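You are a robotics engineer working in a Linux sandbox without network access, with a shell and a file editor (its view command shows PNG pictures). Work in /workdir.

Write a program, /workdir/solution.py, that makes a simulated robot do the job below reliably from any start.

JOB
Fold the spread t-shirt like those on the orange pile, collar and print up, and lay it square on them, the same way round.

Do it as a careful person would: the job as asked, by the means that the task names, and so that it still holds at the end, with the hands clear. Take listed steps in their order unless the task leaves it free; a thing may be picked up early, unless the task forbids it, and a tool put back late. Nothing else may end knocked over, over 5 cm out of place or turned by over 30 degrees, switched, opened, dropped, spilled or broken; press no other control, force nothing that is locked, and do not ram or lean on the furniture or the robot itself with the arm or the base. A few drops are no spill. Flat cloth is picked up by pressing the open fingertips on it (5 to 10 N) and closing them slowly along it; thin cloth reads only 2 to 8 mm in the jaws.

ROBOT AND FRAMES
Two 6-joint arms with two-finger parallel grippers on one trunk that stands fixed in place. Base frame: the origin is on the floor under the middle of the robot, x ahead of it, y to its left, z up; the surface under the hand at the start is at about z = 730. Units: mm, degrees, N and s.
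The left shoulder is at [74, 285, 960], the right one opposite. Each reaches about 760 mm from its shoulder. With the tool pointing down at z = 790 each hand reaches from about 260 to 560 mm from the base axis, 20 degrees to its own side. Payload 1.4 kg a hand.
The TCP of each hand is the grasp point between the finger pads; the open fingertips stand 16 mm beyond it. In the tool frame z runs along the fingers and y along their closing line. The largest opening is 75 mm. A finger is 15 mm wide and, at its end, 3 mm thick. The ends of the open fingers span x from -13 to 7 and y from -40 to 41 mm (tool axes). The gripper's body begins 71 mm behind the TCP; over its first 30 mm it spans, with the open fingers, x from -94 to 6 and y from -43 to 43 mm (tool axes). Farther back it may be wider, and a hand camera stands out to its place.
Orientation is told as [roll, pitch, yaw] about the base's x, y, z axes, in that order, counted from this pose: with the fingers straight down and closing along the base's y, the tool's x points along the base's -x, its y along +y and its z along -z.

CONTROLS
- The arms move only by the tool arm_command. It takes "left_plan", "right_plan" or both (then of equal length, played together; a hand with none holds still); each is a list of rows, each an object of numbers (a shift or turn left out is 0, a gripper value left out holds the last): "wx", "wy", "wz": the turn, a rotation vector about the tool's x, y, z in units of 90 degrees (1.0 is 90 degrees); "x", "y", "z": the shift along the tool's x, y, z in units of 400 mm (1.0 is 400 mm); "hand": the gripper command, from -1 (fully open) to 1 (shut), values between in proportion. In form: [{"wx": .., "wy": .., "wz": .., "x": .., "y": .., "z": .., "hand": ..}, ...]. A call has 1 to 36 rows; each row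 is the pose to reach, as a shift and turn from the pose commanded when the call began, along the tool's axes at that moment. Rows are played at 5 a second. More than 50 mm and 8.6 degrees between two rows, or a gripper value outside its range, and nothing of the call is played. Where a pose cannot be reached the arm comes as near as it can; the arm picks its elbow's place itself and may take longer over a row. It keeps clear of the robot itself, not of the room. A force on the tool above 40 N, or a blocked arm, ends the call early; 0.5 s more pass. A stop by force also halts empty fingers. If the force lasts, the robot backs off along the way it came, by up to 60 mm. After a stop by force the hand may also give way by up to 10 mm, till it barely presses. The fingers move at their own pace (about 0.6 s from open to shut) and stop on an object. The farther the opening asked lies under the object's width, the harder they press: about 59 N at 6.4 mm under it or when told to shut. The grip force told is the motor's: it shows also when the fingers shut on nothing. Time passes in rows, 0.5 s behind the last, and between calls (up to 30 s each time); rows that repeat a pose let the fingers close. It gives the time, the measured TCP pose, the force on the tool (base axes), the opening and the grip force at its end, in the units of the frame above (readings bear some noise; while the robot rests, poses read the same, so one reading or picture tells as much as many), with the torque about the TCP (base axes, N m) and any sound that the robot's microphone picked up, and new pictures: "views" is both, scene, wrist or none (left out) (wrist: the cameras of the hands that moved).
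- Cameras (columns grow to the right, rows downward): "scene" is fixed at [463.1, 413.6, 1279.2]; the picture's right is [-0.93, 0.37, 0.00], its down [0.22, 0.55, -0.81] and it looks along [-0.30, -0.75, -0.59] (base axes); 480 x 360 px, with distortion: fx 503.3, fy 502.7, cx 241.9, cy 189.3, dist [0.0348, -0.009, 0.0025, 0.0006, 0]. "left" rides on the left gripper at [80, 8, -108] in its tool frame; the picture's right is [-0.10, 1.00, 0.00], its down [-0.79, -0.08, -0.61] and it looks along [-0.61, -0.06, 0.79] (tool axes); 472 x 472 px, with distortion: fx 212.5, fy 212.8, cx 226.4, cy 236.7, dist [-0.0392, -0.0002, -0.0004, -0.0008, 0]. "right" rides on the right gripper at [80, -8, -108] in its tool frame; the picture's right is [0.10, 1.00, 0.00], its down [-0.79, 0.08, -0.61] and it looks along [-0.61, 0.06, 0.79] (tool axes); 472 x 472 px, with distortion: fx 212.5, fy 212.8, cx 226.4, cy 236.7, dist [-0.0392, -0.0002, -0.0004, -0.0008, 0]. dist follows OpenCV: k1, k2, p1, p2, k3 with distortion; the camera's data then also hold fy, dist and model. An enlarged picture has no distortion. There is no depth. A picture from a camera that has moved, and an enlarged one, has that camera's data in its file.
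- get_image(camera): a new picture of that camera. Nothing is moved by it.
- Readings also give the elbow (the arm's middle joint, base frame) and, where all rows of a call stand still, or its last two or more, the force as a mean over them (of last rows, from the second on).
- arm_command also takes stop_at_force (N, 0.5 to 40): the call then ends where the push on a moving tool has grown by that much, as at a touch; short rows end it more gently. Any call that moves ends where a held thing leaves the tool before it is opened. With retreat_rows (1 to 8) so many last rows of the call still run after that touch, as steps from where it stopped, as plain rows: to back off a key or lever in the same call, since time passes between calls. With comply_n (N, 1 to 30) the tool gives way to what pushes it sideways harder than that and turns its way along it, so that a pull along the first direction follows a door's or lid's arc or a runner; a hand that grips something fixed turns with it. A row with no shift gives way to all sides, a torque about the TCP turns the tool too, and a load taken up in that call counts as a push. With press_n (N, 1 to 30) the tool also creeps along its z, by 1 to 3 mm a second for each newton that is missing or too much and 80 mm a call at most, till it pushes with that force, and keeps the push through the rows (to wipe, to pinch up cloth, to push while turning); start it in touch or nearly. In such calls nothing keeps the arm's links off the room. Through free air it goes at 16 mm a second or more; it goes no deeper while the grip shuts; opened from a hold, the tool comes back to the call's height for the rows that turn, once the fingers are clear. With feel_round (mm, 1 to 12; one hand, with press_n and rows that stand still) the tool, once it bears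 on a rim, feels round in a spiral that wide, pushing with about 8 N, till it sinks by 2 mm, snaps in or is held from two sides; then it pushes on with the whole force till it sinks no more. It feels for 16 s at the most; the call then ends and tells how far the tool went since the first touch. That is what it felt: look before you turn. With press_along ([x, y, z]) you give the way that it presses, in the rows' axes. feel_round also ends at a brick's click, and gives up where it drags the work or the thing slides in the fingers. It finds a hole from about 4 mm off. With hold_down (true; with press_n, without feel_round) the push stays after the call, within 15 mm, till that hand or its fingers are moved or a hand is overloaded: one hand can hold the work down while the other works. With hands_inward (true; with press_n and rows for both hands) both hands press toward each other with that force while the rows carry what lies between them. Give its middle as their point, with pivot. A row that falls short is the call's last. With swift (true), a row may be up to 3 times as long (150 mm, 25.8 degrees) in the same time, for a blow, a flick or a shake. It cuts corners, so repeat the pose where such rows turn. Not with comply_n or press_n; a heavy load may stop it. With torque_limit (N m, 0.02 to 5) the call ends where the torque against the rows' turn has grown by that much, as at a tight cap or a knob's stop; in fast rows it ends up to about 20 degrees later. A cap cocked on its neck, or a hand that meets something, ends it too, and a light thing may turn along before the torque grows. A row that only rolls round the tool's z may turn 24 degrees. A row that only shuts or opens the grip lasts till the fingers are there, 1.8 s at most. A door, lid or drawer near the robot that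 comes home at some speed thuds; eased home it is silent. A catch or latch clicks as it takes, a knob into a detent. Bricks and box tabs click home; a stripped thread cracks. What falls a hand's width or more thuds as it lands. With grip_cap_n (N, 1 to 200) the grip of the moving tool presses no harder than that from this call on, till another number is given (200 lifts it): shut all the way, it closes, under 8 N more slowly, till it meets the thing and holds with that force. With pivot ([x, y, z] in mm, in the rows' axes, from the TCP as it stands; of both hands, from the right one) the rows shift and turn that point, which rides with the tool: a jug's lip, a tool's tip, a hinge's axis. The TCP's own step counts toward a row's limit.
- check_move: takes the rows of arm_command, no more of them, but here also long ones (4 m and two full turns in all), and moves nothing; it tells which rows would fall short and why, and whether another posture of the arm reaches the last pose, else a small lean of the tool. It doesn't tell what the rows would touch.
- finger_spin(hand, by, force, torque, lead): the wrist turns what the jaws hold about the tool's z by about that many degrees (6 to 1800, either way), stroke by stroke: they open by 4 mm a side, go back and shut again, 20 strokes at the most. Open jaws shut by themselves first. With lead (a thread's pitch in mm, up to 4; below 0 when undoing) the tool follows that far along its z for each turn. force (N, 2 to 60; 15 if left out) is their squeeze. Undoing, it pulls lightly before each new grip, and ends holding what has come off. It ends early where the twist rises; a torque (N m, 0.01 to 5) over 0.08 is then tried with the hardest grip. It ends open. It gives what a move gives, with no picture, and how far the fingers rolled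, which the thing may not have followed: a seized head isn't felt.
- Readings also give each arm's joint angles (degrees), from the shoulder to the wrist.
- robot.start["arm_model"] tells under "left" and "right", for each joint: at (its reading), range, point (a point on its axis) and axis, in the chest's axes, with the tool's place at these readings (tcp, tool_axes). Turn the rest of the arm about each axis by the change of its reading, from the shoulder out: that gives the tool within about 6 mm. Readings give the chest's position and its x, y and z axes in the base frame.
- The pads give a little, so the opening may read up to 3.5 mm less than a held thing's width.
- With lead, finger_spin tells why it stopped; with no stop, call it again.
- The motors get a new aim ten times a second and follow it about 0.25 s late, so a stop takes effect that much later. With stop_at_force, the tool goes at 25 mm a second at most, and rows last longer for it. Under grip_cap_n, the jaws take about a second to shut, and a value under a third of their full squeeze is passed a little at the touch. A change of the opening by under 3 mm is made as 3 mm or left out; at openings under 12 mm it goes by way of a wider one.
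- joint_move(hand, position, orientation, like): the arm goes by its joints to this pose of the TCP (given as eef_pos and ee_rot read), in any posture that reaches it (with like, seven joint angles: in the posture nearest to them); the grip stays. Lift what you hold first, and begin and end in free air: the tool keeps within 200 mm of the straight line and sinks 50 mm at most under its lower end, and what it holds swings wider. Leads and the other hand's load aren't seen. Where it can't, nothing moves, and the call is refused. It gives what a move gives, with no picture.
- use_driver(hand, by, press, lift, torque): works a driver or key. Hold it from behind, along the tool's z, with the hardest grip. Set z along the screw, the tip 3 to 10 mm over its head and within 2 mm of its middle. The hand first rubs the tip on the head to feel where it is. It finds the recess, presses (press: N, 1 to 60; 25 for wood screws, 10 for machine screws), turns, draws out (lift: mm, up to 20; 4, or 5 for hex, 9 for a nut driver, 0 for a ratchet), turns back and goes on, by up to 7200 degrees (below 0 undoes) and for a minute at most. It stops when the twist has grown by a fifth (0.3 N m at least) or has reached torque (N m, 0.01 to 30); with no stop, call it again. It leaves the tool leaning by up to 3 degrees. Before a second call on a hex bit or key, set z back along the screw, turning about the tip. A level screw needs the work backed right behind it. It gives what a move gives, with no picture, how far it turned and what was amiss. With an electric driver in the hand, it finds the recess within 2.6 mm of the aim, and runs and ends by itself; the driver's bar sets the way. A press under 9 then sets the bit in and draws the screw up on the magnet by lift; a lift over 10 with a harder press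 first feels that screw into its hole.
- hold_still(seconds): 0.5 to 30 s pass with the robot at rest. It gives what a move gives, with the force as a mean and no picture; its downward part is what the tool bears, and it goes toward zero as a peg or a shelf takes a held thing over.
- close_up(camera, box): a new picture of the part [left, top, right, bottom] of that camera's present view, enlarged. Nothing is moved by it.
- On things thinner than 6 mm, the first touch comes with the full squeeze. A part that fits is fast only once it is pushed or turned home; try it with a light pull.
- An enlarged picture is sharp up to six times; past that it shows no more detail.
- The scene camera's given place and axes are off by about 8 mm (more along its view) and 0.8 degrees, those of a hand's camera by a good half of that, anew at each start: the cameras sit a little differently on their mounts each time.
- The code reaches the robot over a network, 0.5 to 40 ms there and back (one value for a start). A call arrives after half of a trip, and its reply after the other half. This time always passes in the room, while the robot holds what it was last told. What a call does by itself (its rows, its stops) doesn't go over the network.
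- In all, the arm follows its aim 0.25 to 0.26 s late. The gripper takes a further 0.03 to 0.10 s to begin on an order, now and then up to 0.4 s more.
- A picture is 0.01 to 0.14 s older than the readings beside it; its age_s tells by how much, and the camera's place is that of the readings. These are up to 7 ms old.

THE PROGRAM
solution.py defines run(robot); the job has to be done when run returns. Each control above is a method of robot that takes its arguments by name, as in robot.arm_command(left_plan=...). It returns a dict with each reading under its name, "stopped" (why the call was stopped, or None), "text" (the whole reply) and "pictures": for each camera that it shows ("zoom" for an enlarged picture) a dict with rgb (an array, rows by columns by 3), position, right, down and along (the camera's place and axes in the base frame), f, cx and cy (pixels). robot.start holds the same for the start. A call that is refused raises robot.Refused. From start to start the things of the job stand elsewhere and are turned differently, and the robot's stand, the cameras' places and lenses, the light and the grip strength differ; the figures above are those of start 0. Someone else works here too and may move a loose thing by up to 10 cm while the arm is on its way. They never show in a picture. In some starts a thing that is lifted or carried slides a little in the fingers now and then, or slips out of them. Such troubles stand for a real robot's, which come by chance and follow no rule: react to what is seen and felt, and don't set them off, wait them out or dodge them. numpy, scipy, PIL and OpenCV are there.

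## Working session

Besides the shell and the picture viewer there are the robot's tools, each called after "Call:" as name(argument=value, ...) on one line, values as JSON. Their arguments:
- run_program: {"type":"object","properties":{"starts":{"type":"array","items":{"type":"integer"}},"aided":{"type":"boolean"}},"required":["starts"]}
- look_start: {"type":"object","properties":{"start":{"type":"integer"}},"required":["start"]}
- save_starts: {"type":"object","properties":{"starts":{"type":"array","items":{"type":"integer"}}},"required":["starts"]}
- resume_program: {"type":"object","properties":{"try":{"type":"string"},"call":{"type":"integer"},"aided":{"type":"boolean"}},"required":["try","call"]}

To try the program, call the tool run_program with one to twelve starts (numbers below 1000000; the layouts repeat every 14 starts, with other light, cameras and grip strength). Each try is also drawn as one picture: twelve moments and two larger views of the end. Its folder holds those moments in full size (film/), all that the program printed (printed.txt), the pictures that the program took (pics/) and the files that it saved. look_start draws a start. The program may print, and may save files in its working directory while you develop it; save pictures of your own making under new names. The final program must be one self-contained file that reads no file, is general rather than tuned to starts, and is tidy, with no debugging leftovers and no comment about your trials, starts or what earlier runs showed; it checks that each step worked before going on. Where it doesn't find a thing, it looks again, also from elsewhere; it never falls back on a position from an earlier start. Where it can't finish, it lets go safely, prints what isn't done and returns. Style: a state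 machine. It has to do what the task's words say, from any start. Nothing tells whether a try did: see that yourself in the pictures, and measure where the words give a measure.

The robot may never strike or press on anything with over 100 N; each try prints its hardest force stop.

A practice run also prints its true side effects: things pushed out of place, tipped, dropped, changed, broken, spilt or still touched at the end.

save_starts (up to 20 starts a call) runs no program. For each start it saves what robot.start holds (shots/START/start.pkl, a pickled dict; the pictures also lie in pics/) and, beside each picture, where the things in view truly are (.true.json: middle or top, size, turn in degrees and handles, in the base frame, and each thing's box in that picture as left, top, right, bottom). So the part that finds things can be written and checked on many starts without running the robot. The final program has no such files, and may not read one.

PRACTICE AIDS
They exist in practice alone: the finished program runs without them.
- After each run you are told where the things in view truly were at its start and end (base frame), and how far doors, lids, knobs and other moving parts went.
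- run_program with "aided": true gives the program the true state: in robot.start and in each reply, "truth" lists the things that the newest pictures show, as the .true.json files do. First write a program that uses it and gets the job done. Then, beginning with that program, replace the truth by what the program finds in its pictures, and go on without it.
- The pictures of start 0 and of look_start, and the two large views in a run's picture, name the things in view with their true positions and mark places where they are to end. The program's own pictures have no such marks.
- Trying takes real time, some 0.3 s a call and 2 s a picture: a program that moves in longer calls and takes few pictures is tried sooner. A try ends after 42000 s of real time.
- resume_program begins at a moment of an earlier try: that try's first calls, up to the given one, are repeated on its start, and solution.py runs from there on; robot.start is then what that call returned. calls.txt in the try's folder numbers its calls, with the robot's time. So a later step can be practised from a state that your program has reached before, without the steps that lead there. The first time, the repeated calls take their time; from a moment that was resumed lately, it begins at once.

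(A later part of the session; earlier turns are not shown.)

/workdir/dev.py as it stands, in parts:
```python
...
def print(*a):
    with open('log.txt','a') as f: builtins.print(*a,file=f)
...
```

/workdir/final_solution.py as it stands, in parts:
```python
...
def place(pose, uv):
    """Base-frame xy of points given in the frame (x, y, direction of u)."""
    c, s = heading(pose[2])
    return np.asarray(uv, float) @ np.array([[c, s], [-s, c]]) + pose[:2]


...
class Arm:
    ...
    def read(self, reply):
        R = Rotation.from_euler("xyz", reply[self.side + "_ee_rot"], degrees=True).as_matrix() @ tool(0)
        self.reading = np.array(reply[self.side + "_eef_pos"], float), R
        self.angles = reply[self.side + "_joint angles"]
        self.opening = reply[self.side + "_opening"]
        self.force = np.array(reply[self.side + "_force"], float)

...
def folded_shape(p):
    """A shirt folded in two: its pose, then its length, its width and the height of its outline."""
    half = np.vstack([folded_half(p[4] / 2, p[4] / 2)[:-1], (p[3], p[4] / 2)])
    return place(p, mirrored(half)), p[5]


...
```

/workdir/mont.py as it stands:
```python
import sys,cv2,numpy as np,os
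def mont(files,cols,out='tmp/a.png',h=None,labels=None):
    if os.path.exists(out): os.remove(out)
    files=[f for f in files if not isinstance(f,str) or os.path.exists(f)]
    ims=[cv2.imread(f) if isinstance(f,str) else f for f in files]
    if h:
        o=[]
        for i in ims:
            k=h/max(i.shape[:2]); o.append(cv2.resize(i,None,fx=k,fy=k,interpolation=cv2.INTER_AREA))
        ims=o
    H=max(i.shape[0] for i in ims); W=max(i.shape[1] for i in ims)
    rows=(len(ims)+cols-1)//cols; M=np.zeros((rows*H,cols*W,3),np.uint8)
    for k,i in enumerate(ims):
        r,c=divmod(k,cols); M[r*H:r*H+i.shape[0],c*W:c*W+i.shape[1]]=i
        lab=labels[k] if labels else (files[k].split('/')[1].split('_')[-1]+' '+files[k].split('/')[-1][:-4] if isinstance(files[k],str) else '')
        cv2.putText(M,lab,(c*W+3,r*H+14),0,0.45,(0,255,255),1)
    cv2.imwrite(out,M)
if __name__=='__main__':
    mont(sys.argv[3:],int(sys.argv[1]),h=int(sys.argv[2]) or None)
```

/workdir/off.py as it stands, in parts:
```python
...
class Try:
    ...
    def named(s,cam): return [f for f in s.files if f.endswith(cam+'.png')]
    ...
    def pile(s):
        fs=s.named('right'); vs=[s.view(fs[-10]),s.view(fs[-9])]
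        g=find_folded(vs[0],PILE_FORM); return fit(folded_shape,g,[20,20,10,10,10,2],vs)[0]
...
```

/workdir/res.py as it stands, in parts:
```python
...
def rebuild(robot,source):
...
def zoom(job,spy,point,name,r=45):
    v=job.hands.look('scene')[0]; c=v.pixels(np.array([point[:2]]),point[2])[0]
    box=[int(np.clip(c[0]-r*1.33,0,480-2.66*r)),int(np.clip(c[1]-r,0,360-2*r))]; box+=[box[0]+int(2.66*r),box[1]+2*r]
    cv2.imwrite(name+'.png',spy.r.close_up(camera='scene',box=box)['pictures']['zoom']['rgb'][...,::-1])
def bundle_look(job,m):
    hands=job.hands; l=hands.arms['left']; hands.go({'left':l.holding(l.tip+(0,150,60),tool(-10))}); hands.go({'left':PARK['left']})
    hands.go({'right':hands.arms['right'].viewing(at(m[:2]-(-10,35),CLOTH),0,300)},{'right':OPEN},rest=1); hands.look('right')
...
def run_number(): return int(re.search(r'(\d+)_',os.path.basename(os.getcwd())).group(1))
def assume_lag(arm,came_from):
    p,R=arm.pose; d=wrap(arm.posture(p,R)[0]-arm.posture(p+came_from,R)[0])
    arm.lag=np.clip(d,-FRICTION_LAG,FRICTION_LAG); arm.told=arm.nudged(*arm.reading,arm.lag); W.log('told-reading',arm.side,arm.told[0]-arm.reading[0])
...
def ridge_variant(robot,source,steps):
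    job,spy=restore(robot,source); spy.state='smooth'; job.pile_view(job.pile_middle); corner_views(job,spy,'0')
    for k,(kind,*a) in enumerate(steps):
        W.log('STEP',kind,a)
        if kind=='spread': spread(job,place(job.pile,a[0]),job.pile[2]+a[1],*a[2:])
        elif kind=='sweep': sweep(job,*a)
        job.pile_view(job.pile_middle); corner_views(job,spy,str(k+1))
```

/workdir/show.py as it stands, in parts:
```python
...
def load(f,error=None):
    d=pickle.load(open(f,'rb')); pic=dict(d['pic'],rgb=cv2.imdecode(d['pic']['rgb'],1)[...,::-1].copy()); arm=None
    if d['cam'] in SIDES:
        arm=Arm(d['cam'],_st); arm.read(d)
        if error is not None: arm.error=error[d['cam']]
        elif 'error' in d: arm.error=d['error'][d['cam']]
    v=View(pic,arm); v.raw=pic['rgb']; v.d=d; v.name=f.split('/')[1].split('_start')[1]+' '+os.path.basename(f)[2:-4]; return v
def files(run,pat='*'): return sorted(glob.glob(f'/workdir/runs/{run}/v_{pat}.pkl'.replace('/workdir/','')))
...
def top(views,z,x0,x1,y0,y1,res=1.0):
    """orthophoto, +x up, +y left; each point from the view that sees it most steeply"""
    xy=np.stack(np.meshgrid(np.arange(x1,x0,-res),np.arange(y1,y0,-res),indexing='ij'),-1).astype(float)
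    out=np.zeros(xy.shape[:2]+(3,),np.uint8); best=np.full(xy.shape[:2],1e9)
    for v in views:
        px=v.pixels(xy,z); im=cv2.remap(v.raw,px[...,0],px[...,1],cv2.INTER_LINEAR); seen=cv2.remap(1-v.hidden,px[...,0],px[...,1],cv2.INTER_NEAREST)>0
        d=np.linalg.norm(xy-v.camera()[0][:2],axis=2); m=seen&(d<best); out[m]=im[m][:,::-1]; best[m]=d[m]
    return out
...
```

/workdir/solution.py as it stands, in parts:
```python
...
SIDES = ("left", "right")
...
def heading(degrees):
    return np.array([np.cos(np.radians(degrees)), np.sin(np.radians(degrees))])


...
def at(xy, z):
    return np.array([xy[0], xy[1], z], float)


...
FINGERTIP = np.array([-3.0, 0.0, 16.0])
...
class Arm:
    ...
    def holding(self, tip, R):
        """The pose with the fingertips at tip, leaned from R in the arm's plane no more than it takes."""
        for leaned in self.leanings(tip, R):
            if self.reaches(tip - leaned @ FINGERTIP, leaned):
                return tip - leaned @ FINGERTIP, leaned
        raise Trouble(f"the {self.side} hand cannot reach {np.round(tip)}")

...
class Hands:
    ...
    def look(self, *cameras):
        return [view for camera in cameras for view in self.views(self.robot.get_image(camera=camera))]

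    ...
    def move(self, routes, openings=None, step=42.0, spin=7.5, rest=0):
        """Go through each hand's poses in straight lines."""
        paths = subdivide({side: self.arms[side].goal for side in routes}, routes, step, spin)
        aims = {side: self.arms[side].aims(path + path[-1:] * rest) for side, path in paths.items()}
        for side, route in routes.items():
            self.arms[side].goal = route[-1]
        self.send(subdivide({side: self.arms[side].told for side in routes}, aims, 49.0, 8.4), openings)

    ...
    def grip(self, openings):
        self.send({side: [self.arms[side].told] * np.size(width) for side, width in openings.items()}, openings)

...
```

```bash
cd /workdir && cat > t83.py <<'E'
from show import *
ims=[];lab=[]
for d in sys.argv[1:]:
    d=glob.glob(f'runs/{d}_*')[0]; st=d.split('start')[1]; pile=pickle.load(open(glob.glob(f'runs/093_start{st}/things.pkl')[0],'rb'))[0]; c=place(pile,(pile[3]/2,0)); r=.8
    for k,f in enumerate(files(d[5:],'*smooth_right')):
        v=load(f); im=top([v],812,c[0]-130,c[0]+130,c[1]-130,c[1]+130,r); P=folded_shape(pile)[0]
        cv2.polylines(im,[np.c_[(c[1]+130-P[:,1])/r,(c[0]+130-P[:,0])/r].astype(np.int32)],True,(255,255,0))
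        t=[t for t in v.d['truth'] if 'neck' in t][0]; ims.append(im); lab.append('%s %d top %d'%(d[5:8],k,t['top_z']-791))
    print(d); print('\n'.join(l for l in open(d+'/log.txt').read().split('\n') if 'T mid' in l or 'STEP' in l))
mont(ims,4,labels=lab)
E
python t83.py 094 >/dev/null
```

```text
(no output)
```

View /workdir/tmp/a.png

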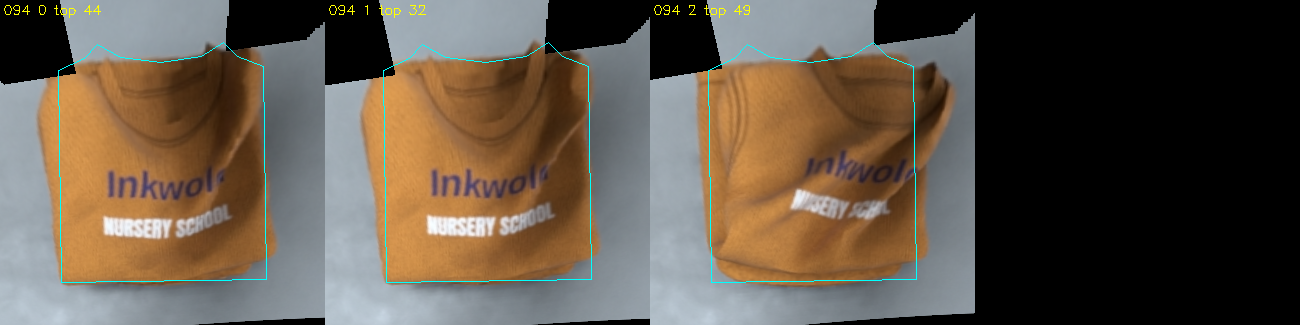

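```bash
cd /workdir; sed -i 's/; corner_views(job,spy,.0.)$//; s/; corner_views(job,spy,str(k+1))$//' res.py && tail -8 res.py && cat > tmp/sol_res.py <<'E'
import sys; sys.path.insert(0,'/workdir')
import res
S=lambda uv,d,w,roll,f=5:('spread',uv,d,w,roll,f,6.0,1.0)
V={95:[S((95,50),90,(15,60),0),S((50,45),90,(15,75),4)],
   96:[S((60,38),110,(15,75),0),S((100,45),90,(15,70),0)],
   97:[S((45,55),90,(15,75),2),S((80,50),80,(15,70),2)],
   98:[S((70,35),70,(15,75),2),S((45,-45),-90,(15,70),4)]}
def run(robot): res.ridge_variant(robot,'093',V[res.run_number()])
E
cp tmp/sol_res.py solution.py
```

```text
    hands.go({'right':raised(A,60)},{'right':opening}); hands.go({'right':A},step=25.0); hands.go({'right':B},step=12.0); hands.go({'right':raised(B,60)},step=28.0)
def ridge_variant(robot,source,steps):
    job,spy=restore(robot,source); spy.state='smooth'; job.pile_view(job.pile_middle)
    for k,(kind,*a) in enumerate(steps):
        W.log('STEP',kind,a)
        if kind=='spread': spread(job,place(job.pile,a[0]),job.pile[2]+a[1],*a[2:])
        elif kind=='sweep': sweep(job,*a)
        job.pile_view(job.pile_middle)
```

Call:
resume_program(try="093_start206", call=157, aided=true)

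```text
start 206: the program ran to its end; ended at 218 s after 23 calls; force stops 0; side effects: none; picture: runs/095_start206/film.png
truly, at the start (base frame, mm): orange t-shirt middle [481.0, -89.0, 732.0], its own corners (two of the hem, then the upper outer ends) [[695.0, -227.0, 732.0], [677.0, 73.0, 732.0], [366.0, 134.0, 733.0], [394.0, -325.0, 733.0]], the middle of its top edge [301.0, -100.0, 732.0], 100% lying open; folded orange t-shirt middle [362.0, -521.0, 781.0], turned -90.0 degrees; folded orange t-shirt middle [368.0, -523.0, 760.0], turned -89.0 degrees; folded orange t-shirt middle [362.0, -518.0, 740.0], turned -91.0 degrees
truly, at the end (base frame, mm): orange t-shirt middle [357.0, -527.0, 802.0], its own corners (two of the hem, then the upper outer ends) [[448.0, -481.0, 801.0], [450.0, -550.0, 802.0], [393.0, -497.0, 803.0], [346.0, -491.0, 800.0]], the middle of its top edge [440.0, -537.0, 798.0], 29% lying open; folded orange t-shirt middle [362.0, -522.0, 781.0], turned -90.0 degrees; folded orange t-shirt middle [368.0, -523.0, 760.0], turned -89.0 degrees; folded orange t-shirt middle [362.0, -518.0, 740.0], turned -91.0 degrees
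```

Call:
resume_program(try="093_start206", call=157, aided=true)

```text
start 206: the program ran to its end; ended at 217 s after 22 calls; force stops 0; side effects: none; picture: runs/096_start206/film.png
truly, at the start (base frame, mm): orange t-shirt middle [481.0, -89.0, 732.0], its own corners (two of the hem, then the upper outer ends) [[695.0, -227.0, 732.0], [677.0, 73.0, 732.0], [366.0, 134.0, 733.0], [394.0, -325.0, 733.0]], the middle of its top edge [301.0, -100.0, 732.0], 100% lying open; folded orange t-shirt middle [362.0, -521.0, 781.0], turned -90.0 degrees; folded orange t-shirt middle [368.0, -523.0, 760.0], turned -89.0 degrees; folded orange t-shirt middle [362.0, -518.0, 740.0], turned -91.0 degrees
truly, at the end (base frame, mm): orange t-shirt middle [369.0, -556.0, 802.0], its own corners (two of the hem, then the upper outer ends) [[462.0, -516.0, 801.0], [462.0, -584.0, 801.0], [407.0, -524.0, 804.0], [360.0, -518.0, 800.0]], the middle of its top edge [451.0, -571.0, 801.0], 28% lying open; folded orange t-shirt middle [374.0, -553.0, 781.0], turned -93.0 degrees; folded orange t-shirt middle [380.0, -555.0, 760.0], turned -92.0 degrees; folded orange t-shirt middle [374.0, -549.0, 740.0], turned -94.0 degrees
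```

Call:
resume_program(try="093_start206", call=157, aided=true)

```text
start 206: the program ran to its end; ended at 216 s after 21 calls; force stops 0; side effects: none; picture: runs/097_start206/film.png
truly, at the start (base frame, mm): orange t-shirt middle [481.0, -89.0, 732.0], its own corners (two of the hem, then the upper outer ends) [[695.0, -227.0, 732.0], [677.0, 73.0, 732.0], [366.0, 134.0, 733.0], [394.0, -325.0, 733.0]], the middle of its top edge [301.0, -100.0, 732.0], 100% lying open; folded orange t-shirt middle [362.0, -521.0, 781.0], turned -90.0 degrees; folded orange t-shirt middle [368.0, -523.0, 760.0], turned -89.0 degrees; folded orange t-shirt middle [362.0, -518.0, 740.0], turned -91.0 degrees
truly, at the end (base frame, mm): orange t-shirt middle [356.0, -520.0, 802.0], its own corners (two of the hem, then the upper outer ends) [[449.0, -480.0, 801.0], [452.0, -544.0, 798.0], [392.0, -486.0, 808.0], [346.0, -488.0, 800.0]], the middle of its top edge [439.0, -524.0, 801.0], 28% lying open; folded orange t-shirt middle [362.0, -522.0, 781.0], turned -90.0 degrees; folded orange t-shirt middle [368.0, -523.0, 760.0], turned -89.0 degrees; folded orange t-shirt middle [362.0, -518.0, 740.0], turned -91.0 degrees
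```

Call:
resume_program(try="093_start206", call=157, aided=true)

```text
start 206: the program ran to its end; ended at 216 s after 21 calls; force stops 0; side effects: none; picture: runs/098_start206/film.png
truly, at the start (base frame, mm): orange t-shirt middle [481.0, -89.0, 732.0], its own corners (two of the hem, then the upper outer ends) [[695.0, -227.0, 732.0], [677.0, 73.0, 732.0], [366.0, 134.0, 733.0], [394.0, -325.0, 733.0]], the middle of its top edge [301.0, -100.0, 732.0], 100% lying open; folded orange t-shirt middle [362.0, -521.0, 781.0], turned -90.0 degrees; folded orange t-shirt middle [368.0, -523.0, 760.0], turned -89.0 degrees; folded orange t-shirt middle [362.0, -518.0, 740.0], turned -91.0 degrees
truly, at the end (base frame, mm): orange t-shirt middle [350.0, -547.0, 802.0], its own corners (two of the hem, then the upper outer ends) [[446.0, -513.0, 802.0], [442.0, -578.0, 799.0], [390.0, -516.0, 803.0], [343.0, -512.0, 800.0]], the middle of its top edge [431.0, -564.0, 801.0], 28% lying open; folded orange t-shirt middle [355.0, -548.0, 781.0], turned -95.0 degrees; folded orange t-shirt middle [361.0, -550.0, 760.0], turned -94.0 degrees; folded orange t-shirt middle [355.0, -544.0, 740.0], turned -97.0 degrees
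```

```bash
cd /workdir && cp tmp/sol_093.py solution.py; sed -i 's/^mont(ims,4/mont(ims,int(os.environ.get("N",4))/; s/r=.8$/r=float(os.environ.get("R",.8))/' t83.py; N=6 R=1.1 python t83.py 095 096 097 098
```

```text
runs/095_start206
      T mid [ 356 -520  802] top 835 neck [ 438 -524  801] hem [ 449 -480  451 -543] slv [ 392 -486  346 -488]
STEP spread [(95, 50), 90, (15, 60), 0, 5, 6.0, 1.0]
      T mid [ 356 -520  802] top 838 neck [ 438 -524  800] hem [ 449 -480  451 -543] slv [ 392 -485  346 -488]
      T mid [ 357 -527  801] top 826 neck [ 440 -536  799] hem [ 447 -482  451 -550] slv [ 392 -496  346 -491]
      T mid [ 357 -527  802] top 822 neck [ 440 -535  799] hem [ 448 -481  451 -549] slv [ 393 -496  346 -490]
STEP spread [(50, 45), 90, (15, 75), 4, 5, 6.0, 1.0]
runs/096_start206
      T mid [ 356 -520  802] top 835 neck [ 438 -524  801] hem [ 449 -480  451 -543] slv [ 392 -486  346 -488]
STEP spread [(60, 38), 110, (15, 75), 0, 5, 6.0, 1.0]
      T mid [ 357 -520  802] top 832 neck [ 438 -524  800] hem [ 449 -480  451 -543] slv [ 392 -485  346 -488]
      T mid [ 357 -520  802] top 829 neck [ 439 -525  800] hem [ 449 -480  451 -543] slv [ 392 -486  346 -488]
      T mid [ 367 -547  801] top 827 neck [ 448 -559  800] hem [ 460 -510  460 -576] slv [ 403 -514  358 -513]
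      T mid [ 370 -554  802] top 832 neck [ 452 -567  801] hem [ 463 -516  463 -582] slv [ 407 -521  360 -519]
STEP spread [(100, 45), 90, (15, 70), 0, 5, 6.0, 1.0]
      T mid [ 370 -555  801] top 837 neck [ 452 -569  799] hem [ 462 -516  462 -583] slv [ 406 -523  360 -519]
      T mid [ 369 -556  802] top 832 neck [ 451 -571  801] hem [ 462 -516  462 -584] slv [ 407 -524  360 -519]
runs/097_start206
      T mid [ 356 -520  802] top 835 neck [ 438 -524  801] hem [ 449 -480  451 -543] slv [ 392 -486  346 -488]
STEP spread [(45, 55), 90, (15, 75), 2, 5, 6.0, 1.0]
      T mid [ 356 -520  802] top 825 neck [ 438 -524  800] hem [ 449 -480  451 -544] slv [ 392 -486  346 -488]
STEP spread [(80, 50), 80, (15, 70), 2, 5, 6.0, 1.0]
      T mid [ 357 -520  801] top 828 neck [ 438 -524  801] hem [ 449 -480  451 -544] slv [ 392 -486  346 -488]
      T mid [ 356 -520  802] top 824 neck [ 438 -524  802] hem [ 449 -480  451 -544] slv [ 392 -486  346 -488]
runs/098_start206
      T mid [ 356 -520  802] top 835 neck [ 438 -524  801] hem [ 449 -480  451 -543] slv [ 392 -486  346 -488]
STEP spread [(70, 35), 70, (15, 75), 2, 5, 6.0, 1.0]
      T mid [ 349 -549  801] top 834 neck [ 429 -561  801] hem [ 445 -515  441 -580] slv [ 386 -515  342 -514]
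      T mid [ 349 -549  802] top 834 neck [ 429 -565  800] hem [ 445 -515  441 -580] slv [ 388 -519  342 -514]
STEP spread [(45, -45), -90, (15, 70), 4, 5, 6.0, 1.0]
      T mid [ 351 -547  802] top 834 neck [ 431 -564  801] hem [ 446 -512  442 -578] slv [ 390 -516  343 -512]
```

View /workdir/tmp/a.png

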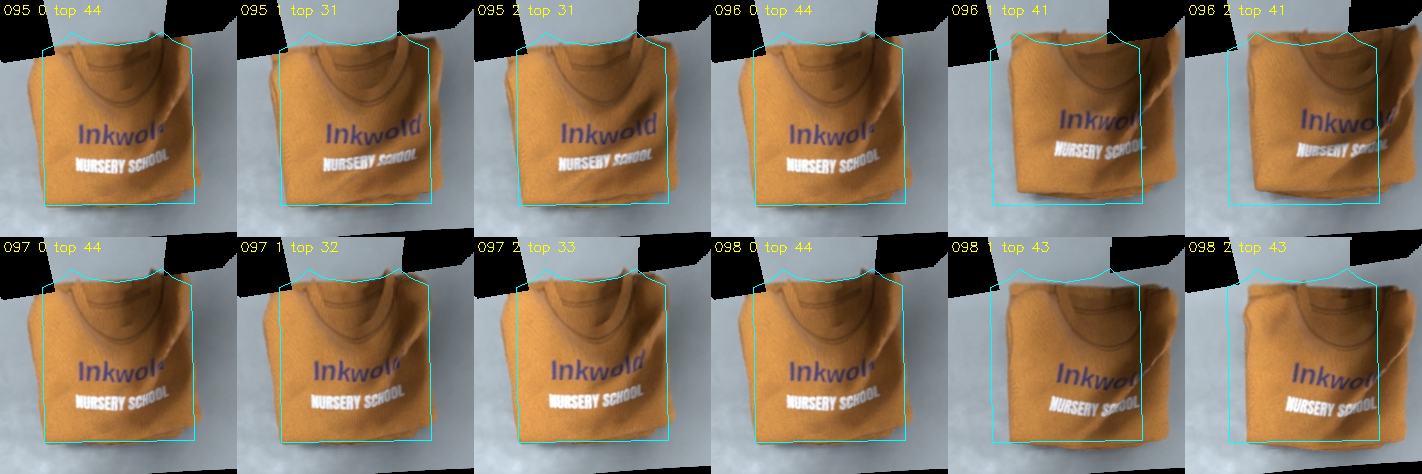

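```bash
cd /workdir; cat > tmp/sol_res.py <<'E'
import sys; sys.path.insert(0,'/workdir')
import res
S=lambda uv,d,w,roll,f=5:('spread',uv,d,w,roll,f,6.0,1.0)
V={99:[S((45,55),90,(15,75),8),S((85,55),90,(15,75),8)],
   100:[S((85,50),90,(15,75),8),S((45,50),90,(15,75),8)]}
def run(robot): res.ridge_variant(robot,'093',V[res.run_number()])
E
cp tmp/sol_res.py solution.py
```

```text
(no output)
```

Call:
resume_program(try="093_start206", call=157, aided=true)

```text
start 206: the program ran to its end; ended at 216 s after 20 calls; force stops 0; side effects: none; picture: runs/099_start206/film.png
truly, at the start (base frame, mm): orange t-shirt middle [481.0, -89.0, 732.0], its own corners (two of the hem, then the upper outer ends) [[695.0, -227.0, 732.0], [677.0, 73.0, 732.0], [366.0, 134.0, 733.0], [394.0, -325.0, 733.0]], the middle of its top edge [301.0, -100.0, 732.0], 100% lying open; folded orange t-shirt middle [362.0, -521.0, 781.0], turned -90.0 degrees; folded orange t-shirt middle [368.0, -523.0, 760.0], turned -89.0 degrees; folded orange t-shirt middle [362.0, -518.0, 740.0], turned -91.0 degrees
truly, at the end (base frame, mm): orange t-shirt middle [357.0, -521.0, 802.0], its own corners (two of the hem, then the upper outer ends) [[449.0, -481.0, 801.0], [452.0, -544.0, 798.0], [392.0, -486.0, 808.0], [346.0, -489.0, 800.0]], the middle of its top edge [439.0, -525.0, 801.0], 27% lying open; folded orange t-shirt middle [362.0, -521.0, 781.0], turned -90.0 degrees; folded orange t-shirt middle [368.0, -523.0, 760.0], turned -89.0 degrees; folded orange t-shirt middle [362.0, -518.0, 740.0], turned -91.0 degrees
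```

Call:
resume_program(try="093_start206", call=157, aided=true)

```text
start 206: the program ran to its end; ended at 217 s after 22 calls; force stops 0; side effects: none; picture: runs/100_start206/film.png
truly, at the start (base frame, mm): orange t-shirt middle [481.0, -89.0, 732.0], its own corners (two of the hem, then the upper outer ends) [[695.0, -227.0, 732.0], [677.0, 73.0, 732.0], [366.0, 134.0, 733.0], [394.0, -325.0, 733.0]], the middle of its top edge [301.0, -100.0, 732.0], 100% lying open; folded orange t-shirt middle [362.0, -521.0, 781.0], turned -90.0 degrees; folded orange t-shirt middle [368.0, -523.0, 760.0], turned -89.0 degrees; folded orange t-shirt middle [362.0, -518.0, 740.0], turned -91.0 degrees
truly, at the end (base frame, mm): orange t-shirt middle [357.0, -520.0, 802.0], its own corners (two of the hem, then the upper outer ends) [[449.0, -481.0, 801.0], [452.0, -544.0, 799.0], [392.0, -486.0, 808.0], [346.0, -489.0, 800.0]], the middle of its top edge [438.0, -525.0, 801.0], 28% lying open; folded orange t-shirt middle [362.0, -521.0, 781.0], turned -90.0 degrees; folded orange t-shirt middle [368.0, -523.0, 760.0], turned -89.0 degrees; folded orange t-shirt middle [362.0, -518.0, 740.0], turned -91.0 degrees
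```

```bash
cd /workdir && cp tmp/sol_093.py solution.py; N=3 R=.8 python t83.py 099 100; grep -n "" runs/093_start200/calls.txt | sed -n 85,100p
```

```text
runs/099_start206
      T mid [ 356 -520  802] top 835 neck [ 438 -524  801] hem [ 449 -480  451 -543] slv [ 392 -486  346 -488]
STEP spread [(45, 55), 90, (15, 75), 8, 5, 6.0, 1.0]
      T mid [ 356 -520  802] top 828 neck [ 438 -524  800] hem [ 449 -480  451 -544] slv [ 392 -486  346 -488]
      T mid [ 357 -520  802] top 824 neck [ 438 -524  800] hem [ 449 -480  451 -544] slv [ 392 -485  346 -488]
STEP spread [(85, 55), 90, (15, 75), 8, 5, 6.0, 1.0]
      T mid [ 357 -520  802] top 827 neck [ 439 -525  801] hem [ 449 -481  452 -544] slv [ 392 -486  347 -489]
      T mid [ 357 -521  802] top 824 neck [ 439 -525  801] hem [ 449 -481  452 -544] slv [ 392 -486  346 -489]
runs/100_start206
      T mid [ 356 -520  802] top 835 neck [ 438 -524  801] hem [ 449 -480  451 -543] slv [ 392 -486  346 -488]
STEP spread [(85, 50), 90, (15, 75), 8, 5, 6.0, 1.0]
      T mid [ 356 -520  802] top 838 neck [ 438 -524  800] hem [ 449 -480  451 -543] slv [ 392 -486  346 -488]
      T mid [ 356 -520  802] top 835 neck [ 438 -525  800] hem [ 449 -481  452 -544] slv [ 392 -486  346 -489]
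STEP spread [(45, 50), 90, (15, 75), 8, 5, 6.0, 1.0]
      T mid [ 357 -520  802] top 824 neck [ 438 -525  801] hem [ 449 -480  451 -544] slv [ 392 -486  346 -489]
85:85 98.3 s arm_command
86:86 98.3 s get_image
87:87 100.5 s arm_command
88:88 101.2 s arm_command
89:89 106.4 s arm_command
90:90 106.4 s get_image
91:91 107.3 s arm_command
92:92 107.3 s get_image
93:93 109.5 s arm_command
94:94 110.4 s arm_command
95:95 112.3 s arm_command
96:96 114.2 s arm_command
97:97 116.0 s arm_command
98:98 119.7 s arm_command
99:99 119.7 s get_image
100:100 122.1 s arm_command
```

View /workdir/tmp/a.png

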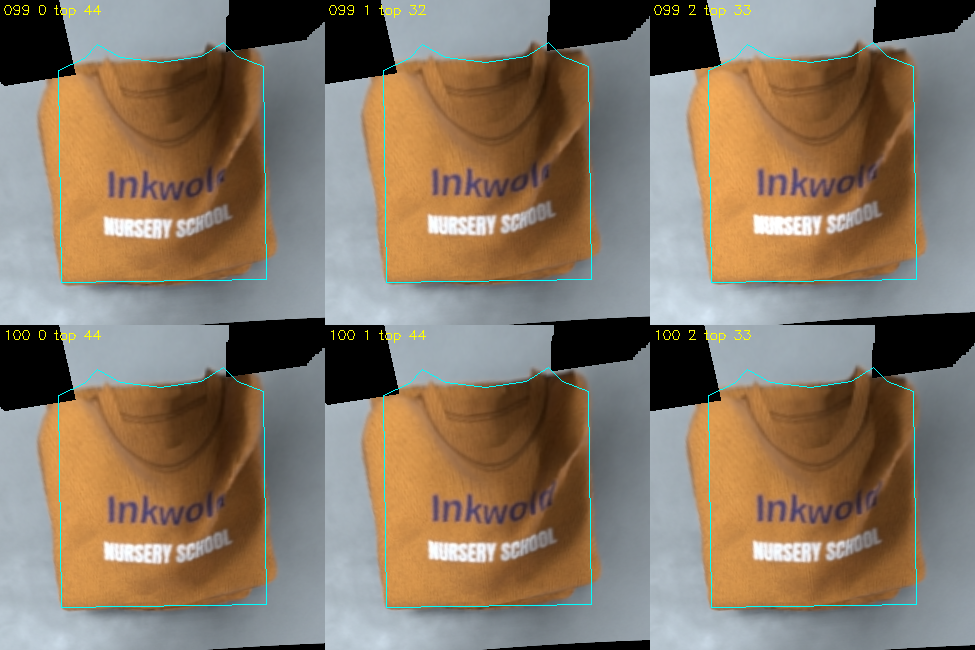

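```bash
cd /workdir; cat t75.py; cat > t84.py <<'E'
# halving pictures of a clean try: t84.py RUN starts
import sys
from off import *
from mont import mont
ims=[];lab=[]
for st in sys.argv[2:]:
    t=Try(sys.argv[1],st); n=int(t.named('scene')[-1].split('/')[-1][:3]); last=t.named('left')[-1]
    fs=[f for f in t.files if int(f.split('/')[-1][:3])>n and f<=last]
    ims+=[cv2.imread(f)[:330,40:420] for f in fs]; lab+=[st+' '+f.split('/')[-1][:-4] for f in fs]
mont(ims,3,labels=lab)
E
python t84.py 093 200
```

```text
# shoulder grips of clean tries: t75.py RUN starts
import sys
from off import *
from show import draw,top
from mont import mont
ims=[];lab=[]
for st in sys.argv[2:]:
    t=Try(sys.argv[1],st); n=int(t.named('scene')[-1].split('/')[-1][:3]); last=int(t.named('left')[-1].split('/')[-1][:3])
    fs=[f for f in t.files if n<int(f.split('/')[-1][:3])<=last]; print(st,[f.split('/')[-1][:-4] for f in fs]); sh=t.strip()
    for f in fs[-5:]:
        v=t.view(f); ims.append(draw(v,[strip_shape(sh)],edges=False)[:330,50:420]); lab.append(st+' '+f.split('/')[-1][:-4]); print('   ',f.split('/')[-1],'tip uv',local(sh,v.tip[:2]),v.tip[2].round())
mont(ims,5,h=270,labels=lab)
```

View /workdir/tmp/a.png

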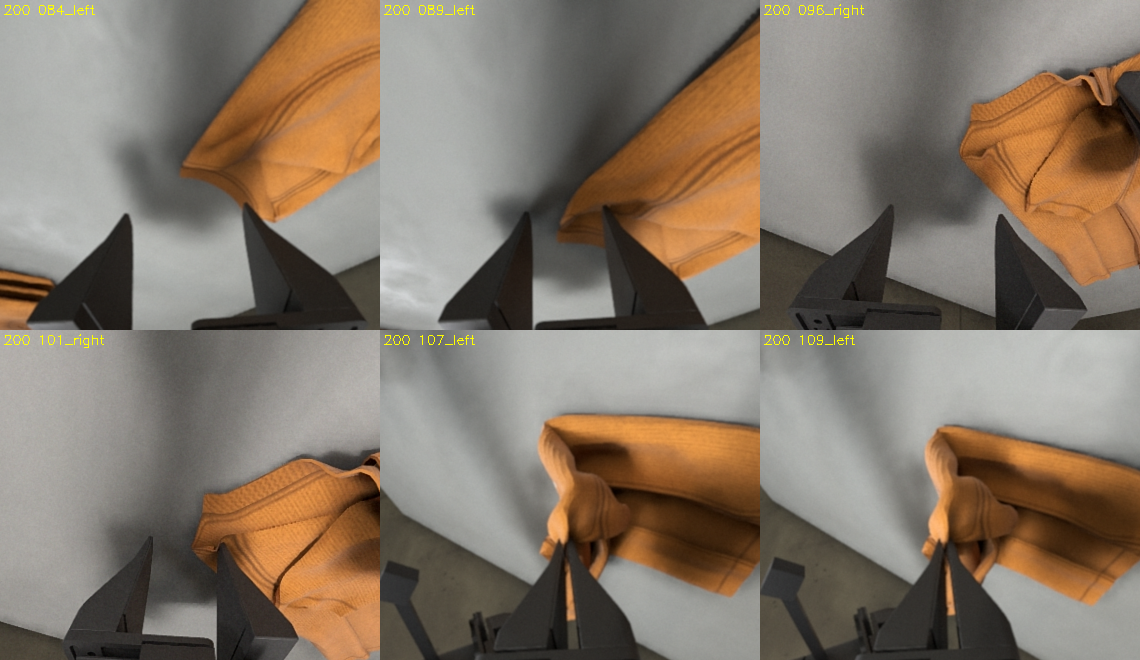

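```bash
cd /workdir && cat >> res.py <<'E'
def watch_release(robot,source,openings,ways,skew=0.0,steps=True,sideways=(30,-15)):
    job,spy=rebuild(robot,source); hands,arms=job.hands,job.arms; W.log('variant',openings,ways)
    for a in arms.values(): assume_lag(a,np.array([0,-8,32.]))
    m=(arms['left'].tip+arms['right'].tip)/2; k=[0]; W.log('tips',arms['left'].tip,arms['right'].tip)
    def shot(): zoom(job,spy,m+(0,0,15),'z_%02d'%k[0],55); hands.look('right'); k[0]+=1
    if steps: shot()
    hands.grip(dict(zip(SIDES,map(float,openings))))
    if steps: shot()
    routes={}
    for s,w,d in zip(SIDES,ways,sideways):
        p,R=arms[s].goal; routes[s]=[arms[s].holding(p+R@FINGERTIP+at(heading(90+skew+d)*f,z),R) for f,z in w]
    if steps:
        for i in range(len(ways[0])): hands.move({s:r[i:i+1] for s,r in routes.items()},step=28.0); shot()
    else: hands.move(routes,step=28.0)
    bundle_look(job,m)
E
cat > tmp/sol_res.py <<'E'
import sys; sys.path.insert(0,'/workdir')
import res
V={101:dict(openings=(18,40),ways=(res.LEFT,[(22,26),(45,26),(50,42),(22,110)]),skew=5)}
def run(robot): res.watch_release(robot,'093',**V[res.run_number()])
E
cp tmp/sol_res.py solution.py; cat t74.py
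```

```text
# release variants: t74.py DIR...
from show import *
ims=[];lab=[]
for d in sys.argv[1:]:
    R=files(d,'*res_right'); v=load(R[-1]); t=[t for t in v.d['truth'] if 'neck' in t][0]; pc=np.array([490,25.]) if len(sys.argv)<0 else np.array(t['centre'][:2]); r=.75
    im=top([v],748,pc[0]-125,pc[0]+125,pc[1]-135,pc[1]+135,r)
    def px(P): return np.c_[(pc[1]+135-P[:,1])/r,(pc[0]+125-P[:,0])/r].astype(np.int32)
    for P in [t['neck']]+t['own_corners'][:2]: cv2.circle(im,tuple(px(np.array([P[:2]]))[0].tolist()),3,(0,255,0),-1)
    im=np.ascontiguousarray(np.rot90(im,-1)); H=im.shape[0]
    ims.append(np.vstack([im,cv2.resize(load(R[-2]).raw[90:300,90:370,::-1],(im.shape[1],250))])); lab.append(d+' top %d'%(t['top_z']-730))
    L=open(f'runs/{d}/log.txt').read().split('\n'); print(d); print('\n'.join(l for l in L if 'variant' in l or 'told-' in l or ('|' in l))); print([l for l in L if 'T mid' in l][0]); print([l for l in L if 'T mid' in l][-1])
mont(ims,4,labels=lab)
```

Call:
resume_program(try="093_start200", call=93, aided=true)

```text
start 200: the program ran to its end; ended at 120 s after 29 calls; force stops 0; side effects: none; picture: runs/101_start200/film.png
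truly, at the start (base frame, mm): orange t-shirt middle [416.0, -57.0, 732.0], its own corners (two of the hem, then the upper outer ends) [[636.0, -185.0, 732.0], [604.0, 115.0, 733.0], [291.0, 162.0, 733.0], [340.0, -296.0, 733.0]], the middle of its top edge [237.0, -76.0, 732.0], 100% lying open; folded orange t-shirt middle [312.0, -471.0, 781.0], turned -90.0 degrees; folded orange t-shirt middle [318.0, -473.0, 760.0], turned -89.0 degrees; folded orange t-shirt middle [312.0, -468.0, 740.0], turned -91.0 degrees
truly, at the end (base frame, mm): orange t-shirt middle [471.0, 20.0, 744.0], its own corners (two of the hem, then the upper outer ends) [[437.0, 111.0, 745.0], [496.0, 111.0, 738.0], [429.0, 50.0, 751.0], [463.0, 2.0, 735.0]], the middle of its top edge [472.0, 69.0, 767.0], 26% lying open
```

```bash
cd /workdir && cp tmp/sol_093.py solution.py; cat > t85.py <<'E'
from show import *
d=glob.glob(f'runs/{sys.argv[1]}_*')[0]
Z=[cv2.resize(cv2.imread(f),(400,300),interpolation=cv2.INTER_AREA) for f in sorted(glob.glob(d+'/z_*.png'))]
R=[cv2.resize(load(f).raw[60:300,70:390,::-1],(400,300)) for f in files(d[5:],'*res_right')[-len(Z)-1:]]
mont(Z[:3]+R[:3]+Z[3:]+R[3:],3)
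print(open(d+'/log.txt').read())
E
python t85.py 101
```

```text
      T mid [462  18 743] top 772 neck [458  61 765] hem [430 107 486 109] slv [422  49 455   0]
agree [1. 1. 1. 1. 1. 1. 1. 1. 1. 1.]
left [-0.6 -0.4  0.7 -0.8  0.6 -0.7 -0.2 -0.5 -0.  -1.8 -0.3  1.1]
right [ 0.8  0.4 -0.9  3.6  3.  -0.6  0.3  0.3 -0.1  0.5  1.5 -3.1]
variant (18, 40) ([(22, 12), (45, 12), (50, 35), (22, 110)], [(22, 26), (45, 26), (50, 42), (22, 110)])
told-reading left [-5.8  3.5 -8.8]
told-reading right [ 1.9  3.9 -5.1]
tips [398.8  68.3 754.2] [522.2  63.1 749.6]
      T mid [466  20 743] top 774 neck [462  60 766] hem [433 109 489 111] slv [425  50 459   2]
  #3 t110.8 r18 l tip[403,68,755] err[4,0,0] told[-9,3,-9] F[1,0,2] op 17.7/0 | r tip[528,74,757] err[5,10,7] told[-3,-6,-12] F[1,0,4] op 39.4/0 
      T mid [471  19 744] top 772 neck [473  58 768] hem [437 110 497 110] slv [430  50 463   2]
  #6 t111.8 r30 l tip[388,84,764] err[2,-3,-2] told[-7,5,4] F[2,-1,-2] op 17.7/0 | r tip[530,85,771] err[4,0,-4] told[-6,1,-5] F[-7,-2,2] op 39.6/0 
      T mid [471  19 744] top 776 neck [472  61 770] hem [437 111 496 111] slv [430  50 463   2]
  #9 t112.7 r39 l tip[368,105,758] err[-5,0,-8] told[1,2,10] F[2,-2,-3] op 17.7/0 | r tip[530,107,769] err[-1,0,-7] told[-2,1,-2] F[-7,-5,2] op 39.6/0 
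      T mid [471  20 744] top 786 neck [472  65 770] hem [437 111 496 111] slv [430  50 463   2]
  #12 t113.5 r46 l tip[376,105,789] err[6,-4,-1] told[-11,7,3] F[1,-1,-1] op 17.7/0 | r tip[526,106,767] err[-4,-6,-24] told[2,10,34] F[7,4,-2] op 39.6/0 
      T mid [471  20 744] top 785 neck [473  70 767] hem [437 111 496 111] slv [429  50 463   2]
  #15 t114.7 r57 l tip[391,77,865] err[4,-9,1] told[-2,6,9] F[0,0,-2] op 17.7/0 | r tip[534,88,857] err[7,4,-3] told[-4,-3,16] F[3,1,0] op 39.6/0 
  #18 t116.7 r64 l tip[394,219,925] err[3,-9,-1] told[-3,13,-2] F[-4,0,-1] op 17.7/0 
  #19 t118.4 r65 l tip[306,424,975] err[-9,-7,1] told[8,6,7] F[-1,0,-2] op 17.7/0 
  #20 t120.3 r67 r tip[465,4,892] err[1,3,-8] told[-2,-2,17] F[4,1,1] op 74.6/0 
```

View /workdir/tmp/a.png

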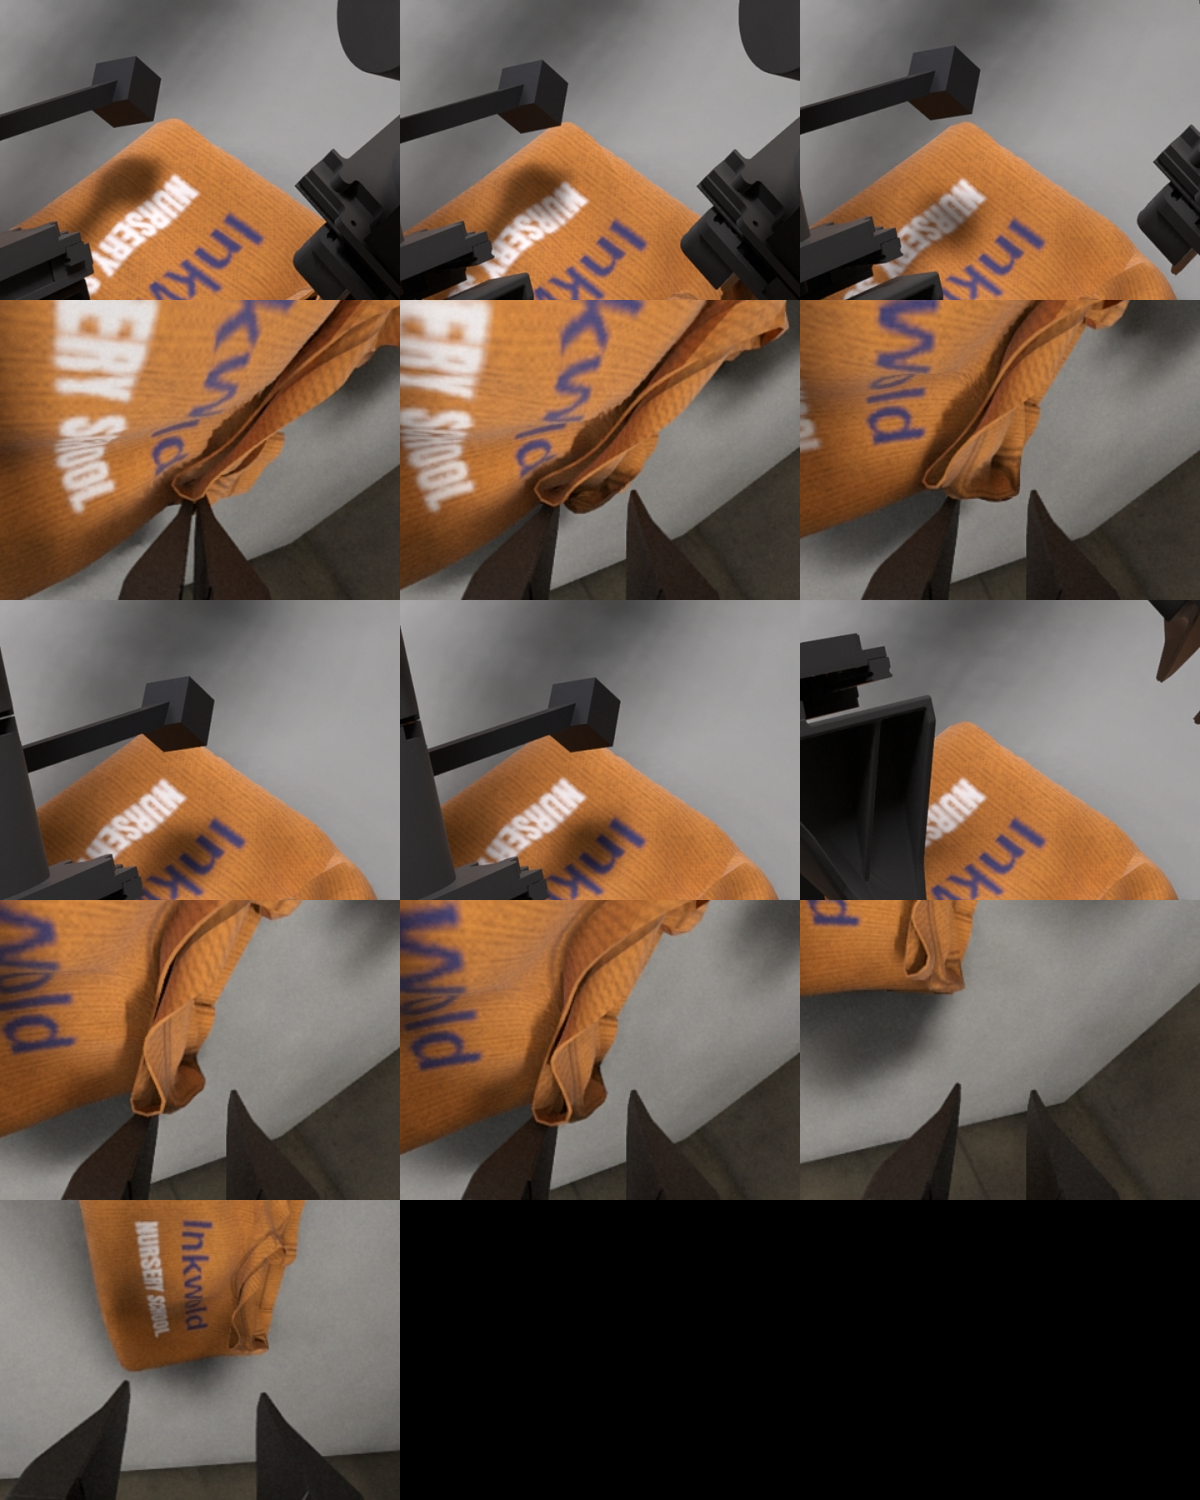

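```bash
cd /workdir; cat > tmp/sol_res.py <<'E'
import sys; sys.path.insert(0,'/workdir')
import res
V={102:dict(openings=(18,40),ways=([(28,12),(55,12),(60,35),(40,110)],[(35,26),(70,26),(77,42),(50,110)]),skew=5,steps=False),
   103:dict(openings=(18,40),ways=([(30,12),(60,12),(66,35),(45,110)],[(42,26),(85,26),(92,42),(65,110)]),skew=5,steps=False)}
def run(robot): res.watch_release(robot,'093',**V[res.run_number()])
E
cp tmp/sol_res.py solution.py
```

```text
(no output)
```

Call:
resume_program(try="093_start200", call=93, aided=true)

```text
start 200: the program ran to its end; ended at 118 s after 6 calls; force stops 0; side effects: none; picture: runs/102_start200/film.png
truly, at the start (base frame, mm): orange t-shirt middle [416.0, -57.0, 732.0], its own corners (two of the hem, then the upper outer ends) [[636.0, -185.0, 732.0], [604.0, 115.0, 733.0], [291.0, 162.0, 733.0], [340.0, -296.0, 733.0]], the middle of its top edge [237.0, -76.0, 732.0], 100% lying open; folded orange t-shirt middle [312.0, -471.0, 781.0], turned -90.0 degrees; folded orange t-shirt middle [318.0, -473.0, 760.0], turned -89.0 degrees; folded orange t-shirt middle [312.0, -468.0, 740.0], turned -91.0 degrees
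truly, at the end (base frame, mm): orange t-shirt middle [472.0, 20.0, 744.0], its own corners (two of the hem, then the upper outer ends) [[438.0, 111.0, 746.0], [498.0, 111.0, 738.0], [431.0, 50.0, 750.0], [464.0, 2.0, 735.0]], the middle of its top edge [476.0, 66.0, 765.0], 26% lying open
```

Call:
resume_program(try="093_start200", call=93, aided=true)

```text
start 200: the program ran to its end; ended at 118 s after 6 calls; force stops 0; side effects: none; picture: runs/103_start200/film.png
truly, at the start (base frame, mm): orange t-shirt middle [416.0, -57.0, 732.0], its own corners (two of the hem, then the upper outer ends) [[636.0, -185.0, 732.0], [604.0, 115.0, 733.0], [291.0, 162.0, 733.0], [340.0, -296.0, 733.0]], the middle of its top edge [237.0, -76.0, 732.0], 100% lying open; folded orange t-shirt middle [312.0, -471.0, 781.0], turned -90.0 degrees; folded orange t-shirt middle [318.0, -473.0, 760.0], turned -89.0 degrees; folded orange t-shirt middle [312.0, -468.0, 740.0], turned -91.0 degrees
truly, at the end (base frame, mm): orange t-shirt middle [473.0, 20.0, 744.0], its own corners (two of the hem, then the upper outer ends) [[438.0, 111.0, 746.0], [498.0, 111.0, 738.0], [431.0, 50.0, 750.0], [464.0, 2.0, 735.0]], the middle of its top edge [476.0, 65.0, 768.0], 26% lying open
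```

```bash
cd /workdir && cp tmp/sol_093.py solution.py; python t74.py 101_start200 102_start200 103_start200 | grep -v '^told'
```

```text
101_start200
variant (18, 40) ([(22, 12), (45, 12), (50, 35), (22, 110)], [(22, 26), (45, 26), (50, 42), (22, 110)])
  #3 t110.8 r18 l tip[403,68,755] err[4,0,0] told[-9,3,-9] F[1,0,2] op 17.7/0 | r tip[528,74,757] err[5,10,7] told[-3,-6,-12] F[1,0,4] op 39.4/0 
  #6 t111.8 r30 l tip[388,84,764] err[2,-3,-2] told[-7,5,4] F[2,-1,-2] op 17.7/0 | r tip[530,85,771] err[4,0,-4] told[-6,1,-5] F[-7,-2,2] op 39.6/0 
  #9 t112.7 r39 l tip[368,105,758] err[-5,0,-8] told[1,2,10] F[2,-2,-3] op 17.7/0 | r tip[530,107,769] err[-1,0,-7] told[-2,1,-2] F[-7,-5,2] op 39.6/0 
  #12 t113.5 r46 l tip[376,105,789] err[6,-4,-1] told[-11,7,3] F[1,-1,-1] op 17.7/0 | r tip[526,106,767] err[-4,-6,-24] told[2,10,34] F[7,4,-2] op 39.6/0 
  #15 t114.7 r57 l tip[391,77,865] err[4,-9,1] told[-2,6,9] F[0,0,-2] op 17.7/0 | r tip[534,88,857] err[7,4,-3] told[-4,-3,16] F[3,1,0] op 39.6/0 
      T mid [462  18 743] top 772 neck [458  61 765] hem [430 107 486 109] slv [422  49 455   0]
      T mid [471  20 744] top 785 neck [473  70 767] hem [437 111 496 111] slv [429  50 463   2]
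Traceback (most recent call last):
  File "/workdir/t74.py", line 10, in <module>
    ims.append(np.vstack([im,cv2.resize(load(R[-2]).raw[90:300,90:370,::-1],(im.shape[1],250))])); lab.append(d+' top %d'%(t['top_z']-730))
                                             ~^^^^
IndexError: list index out of range
```

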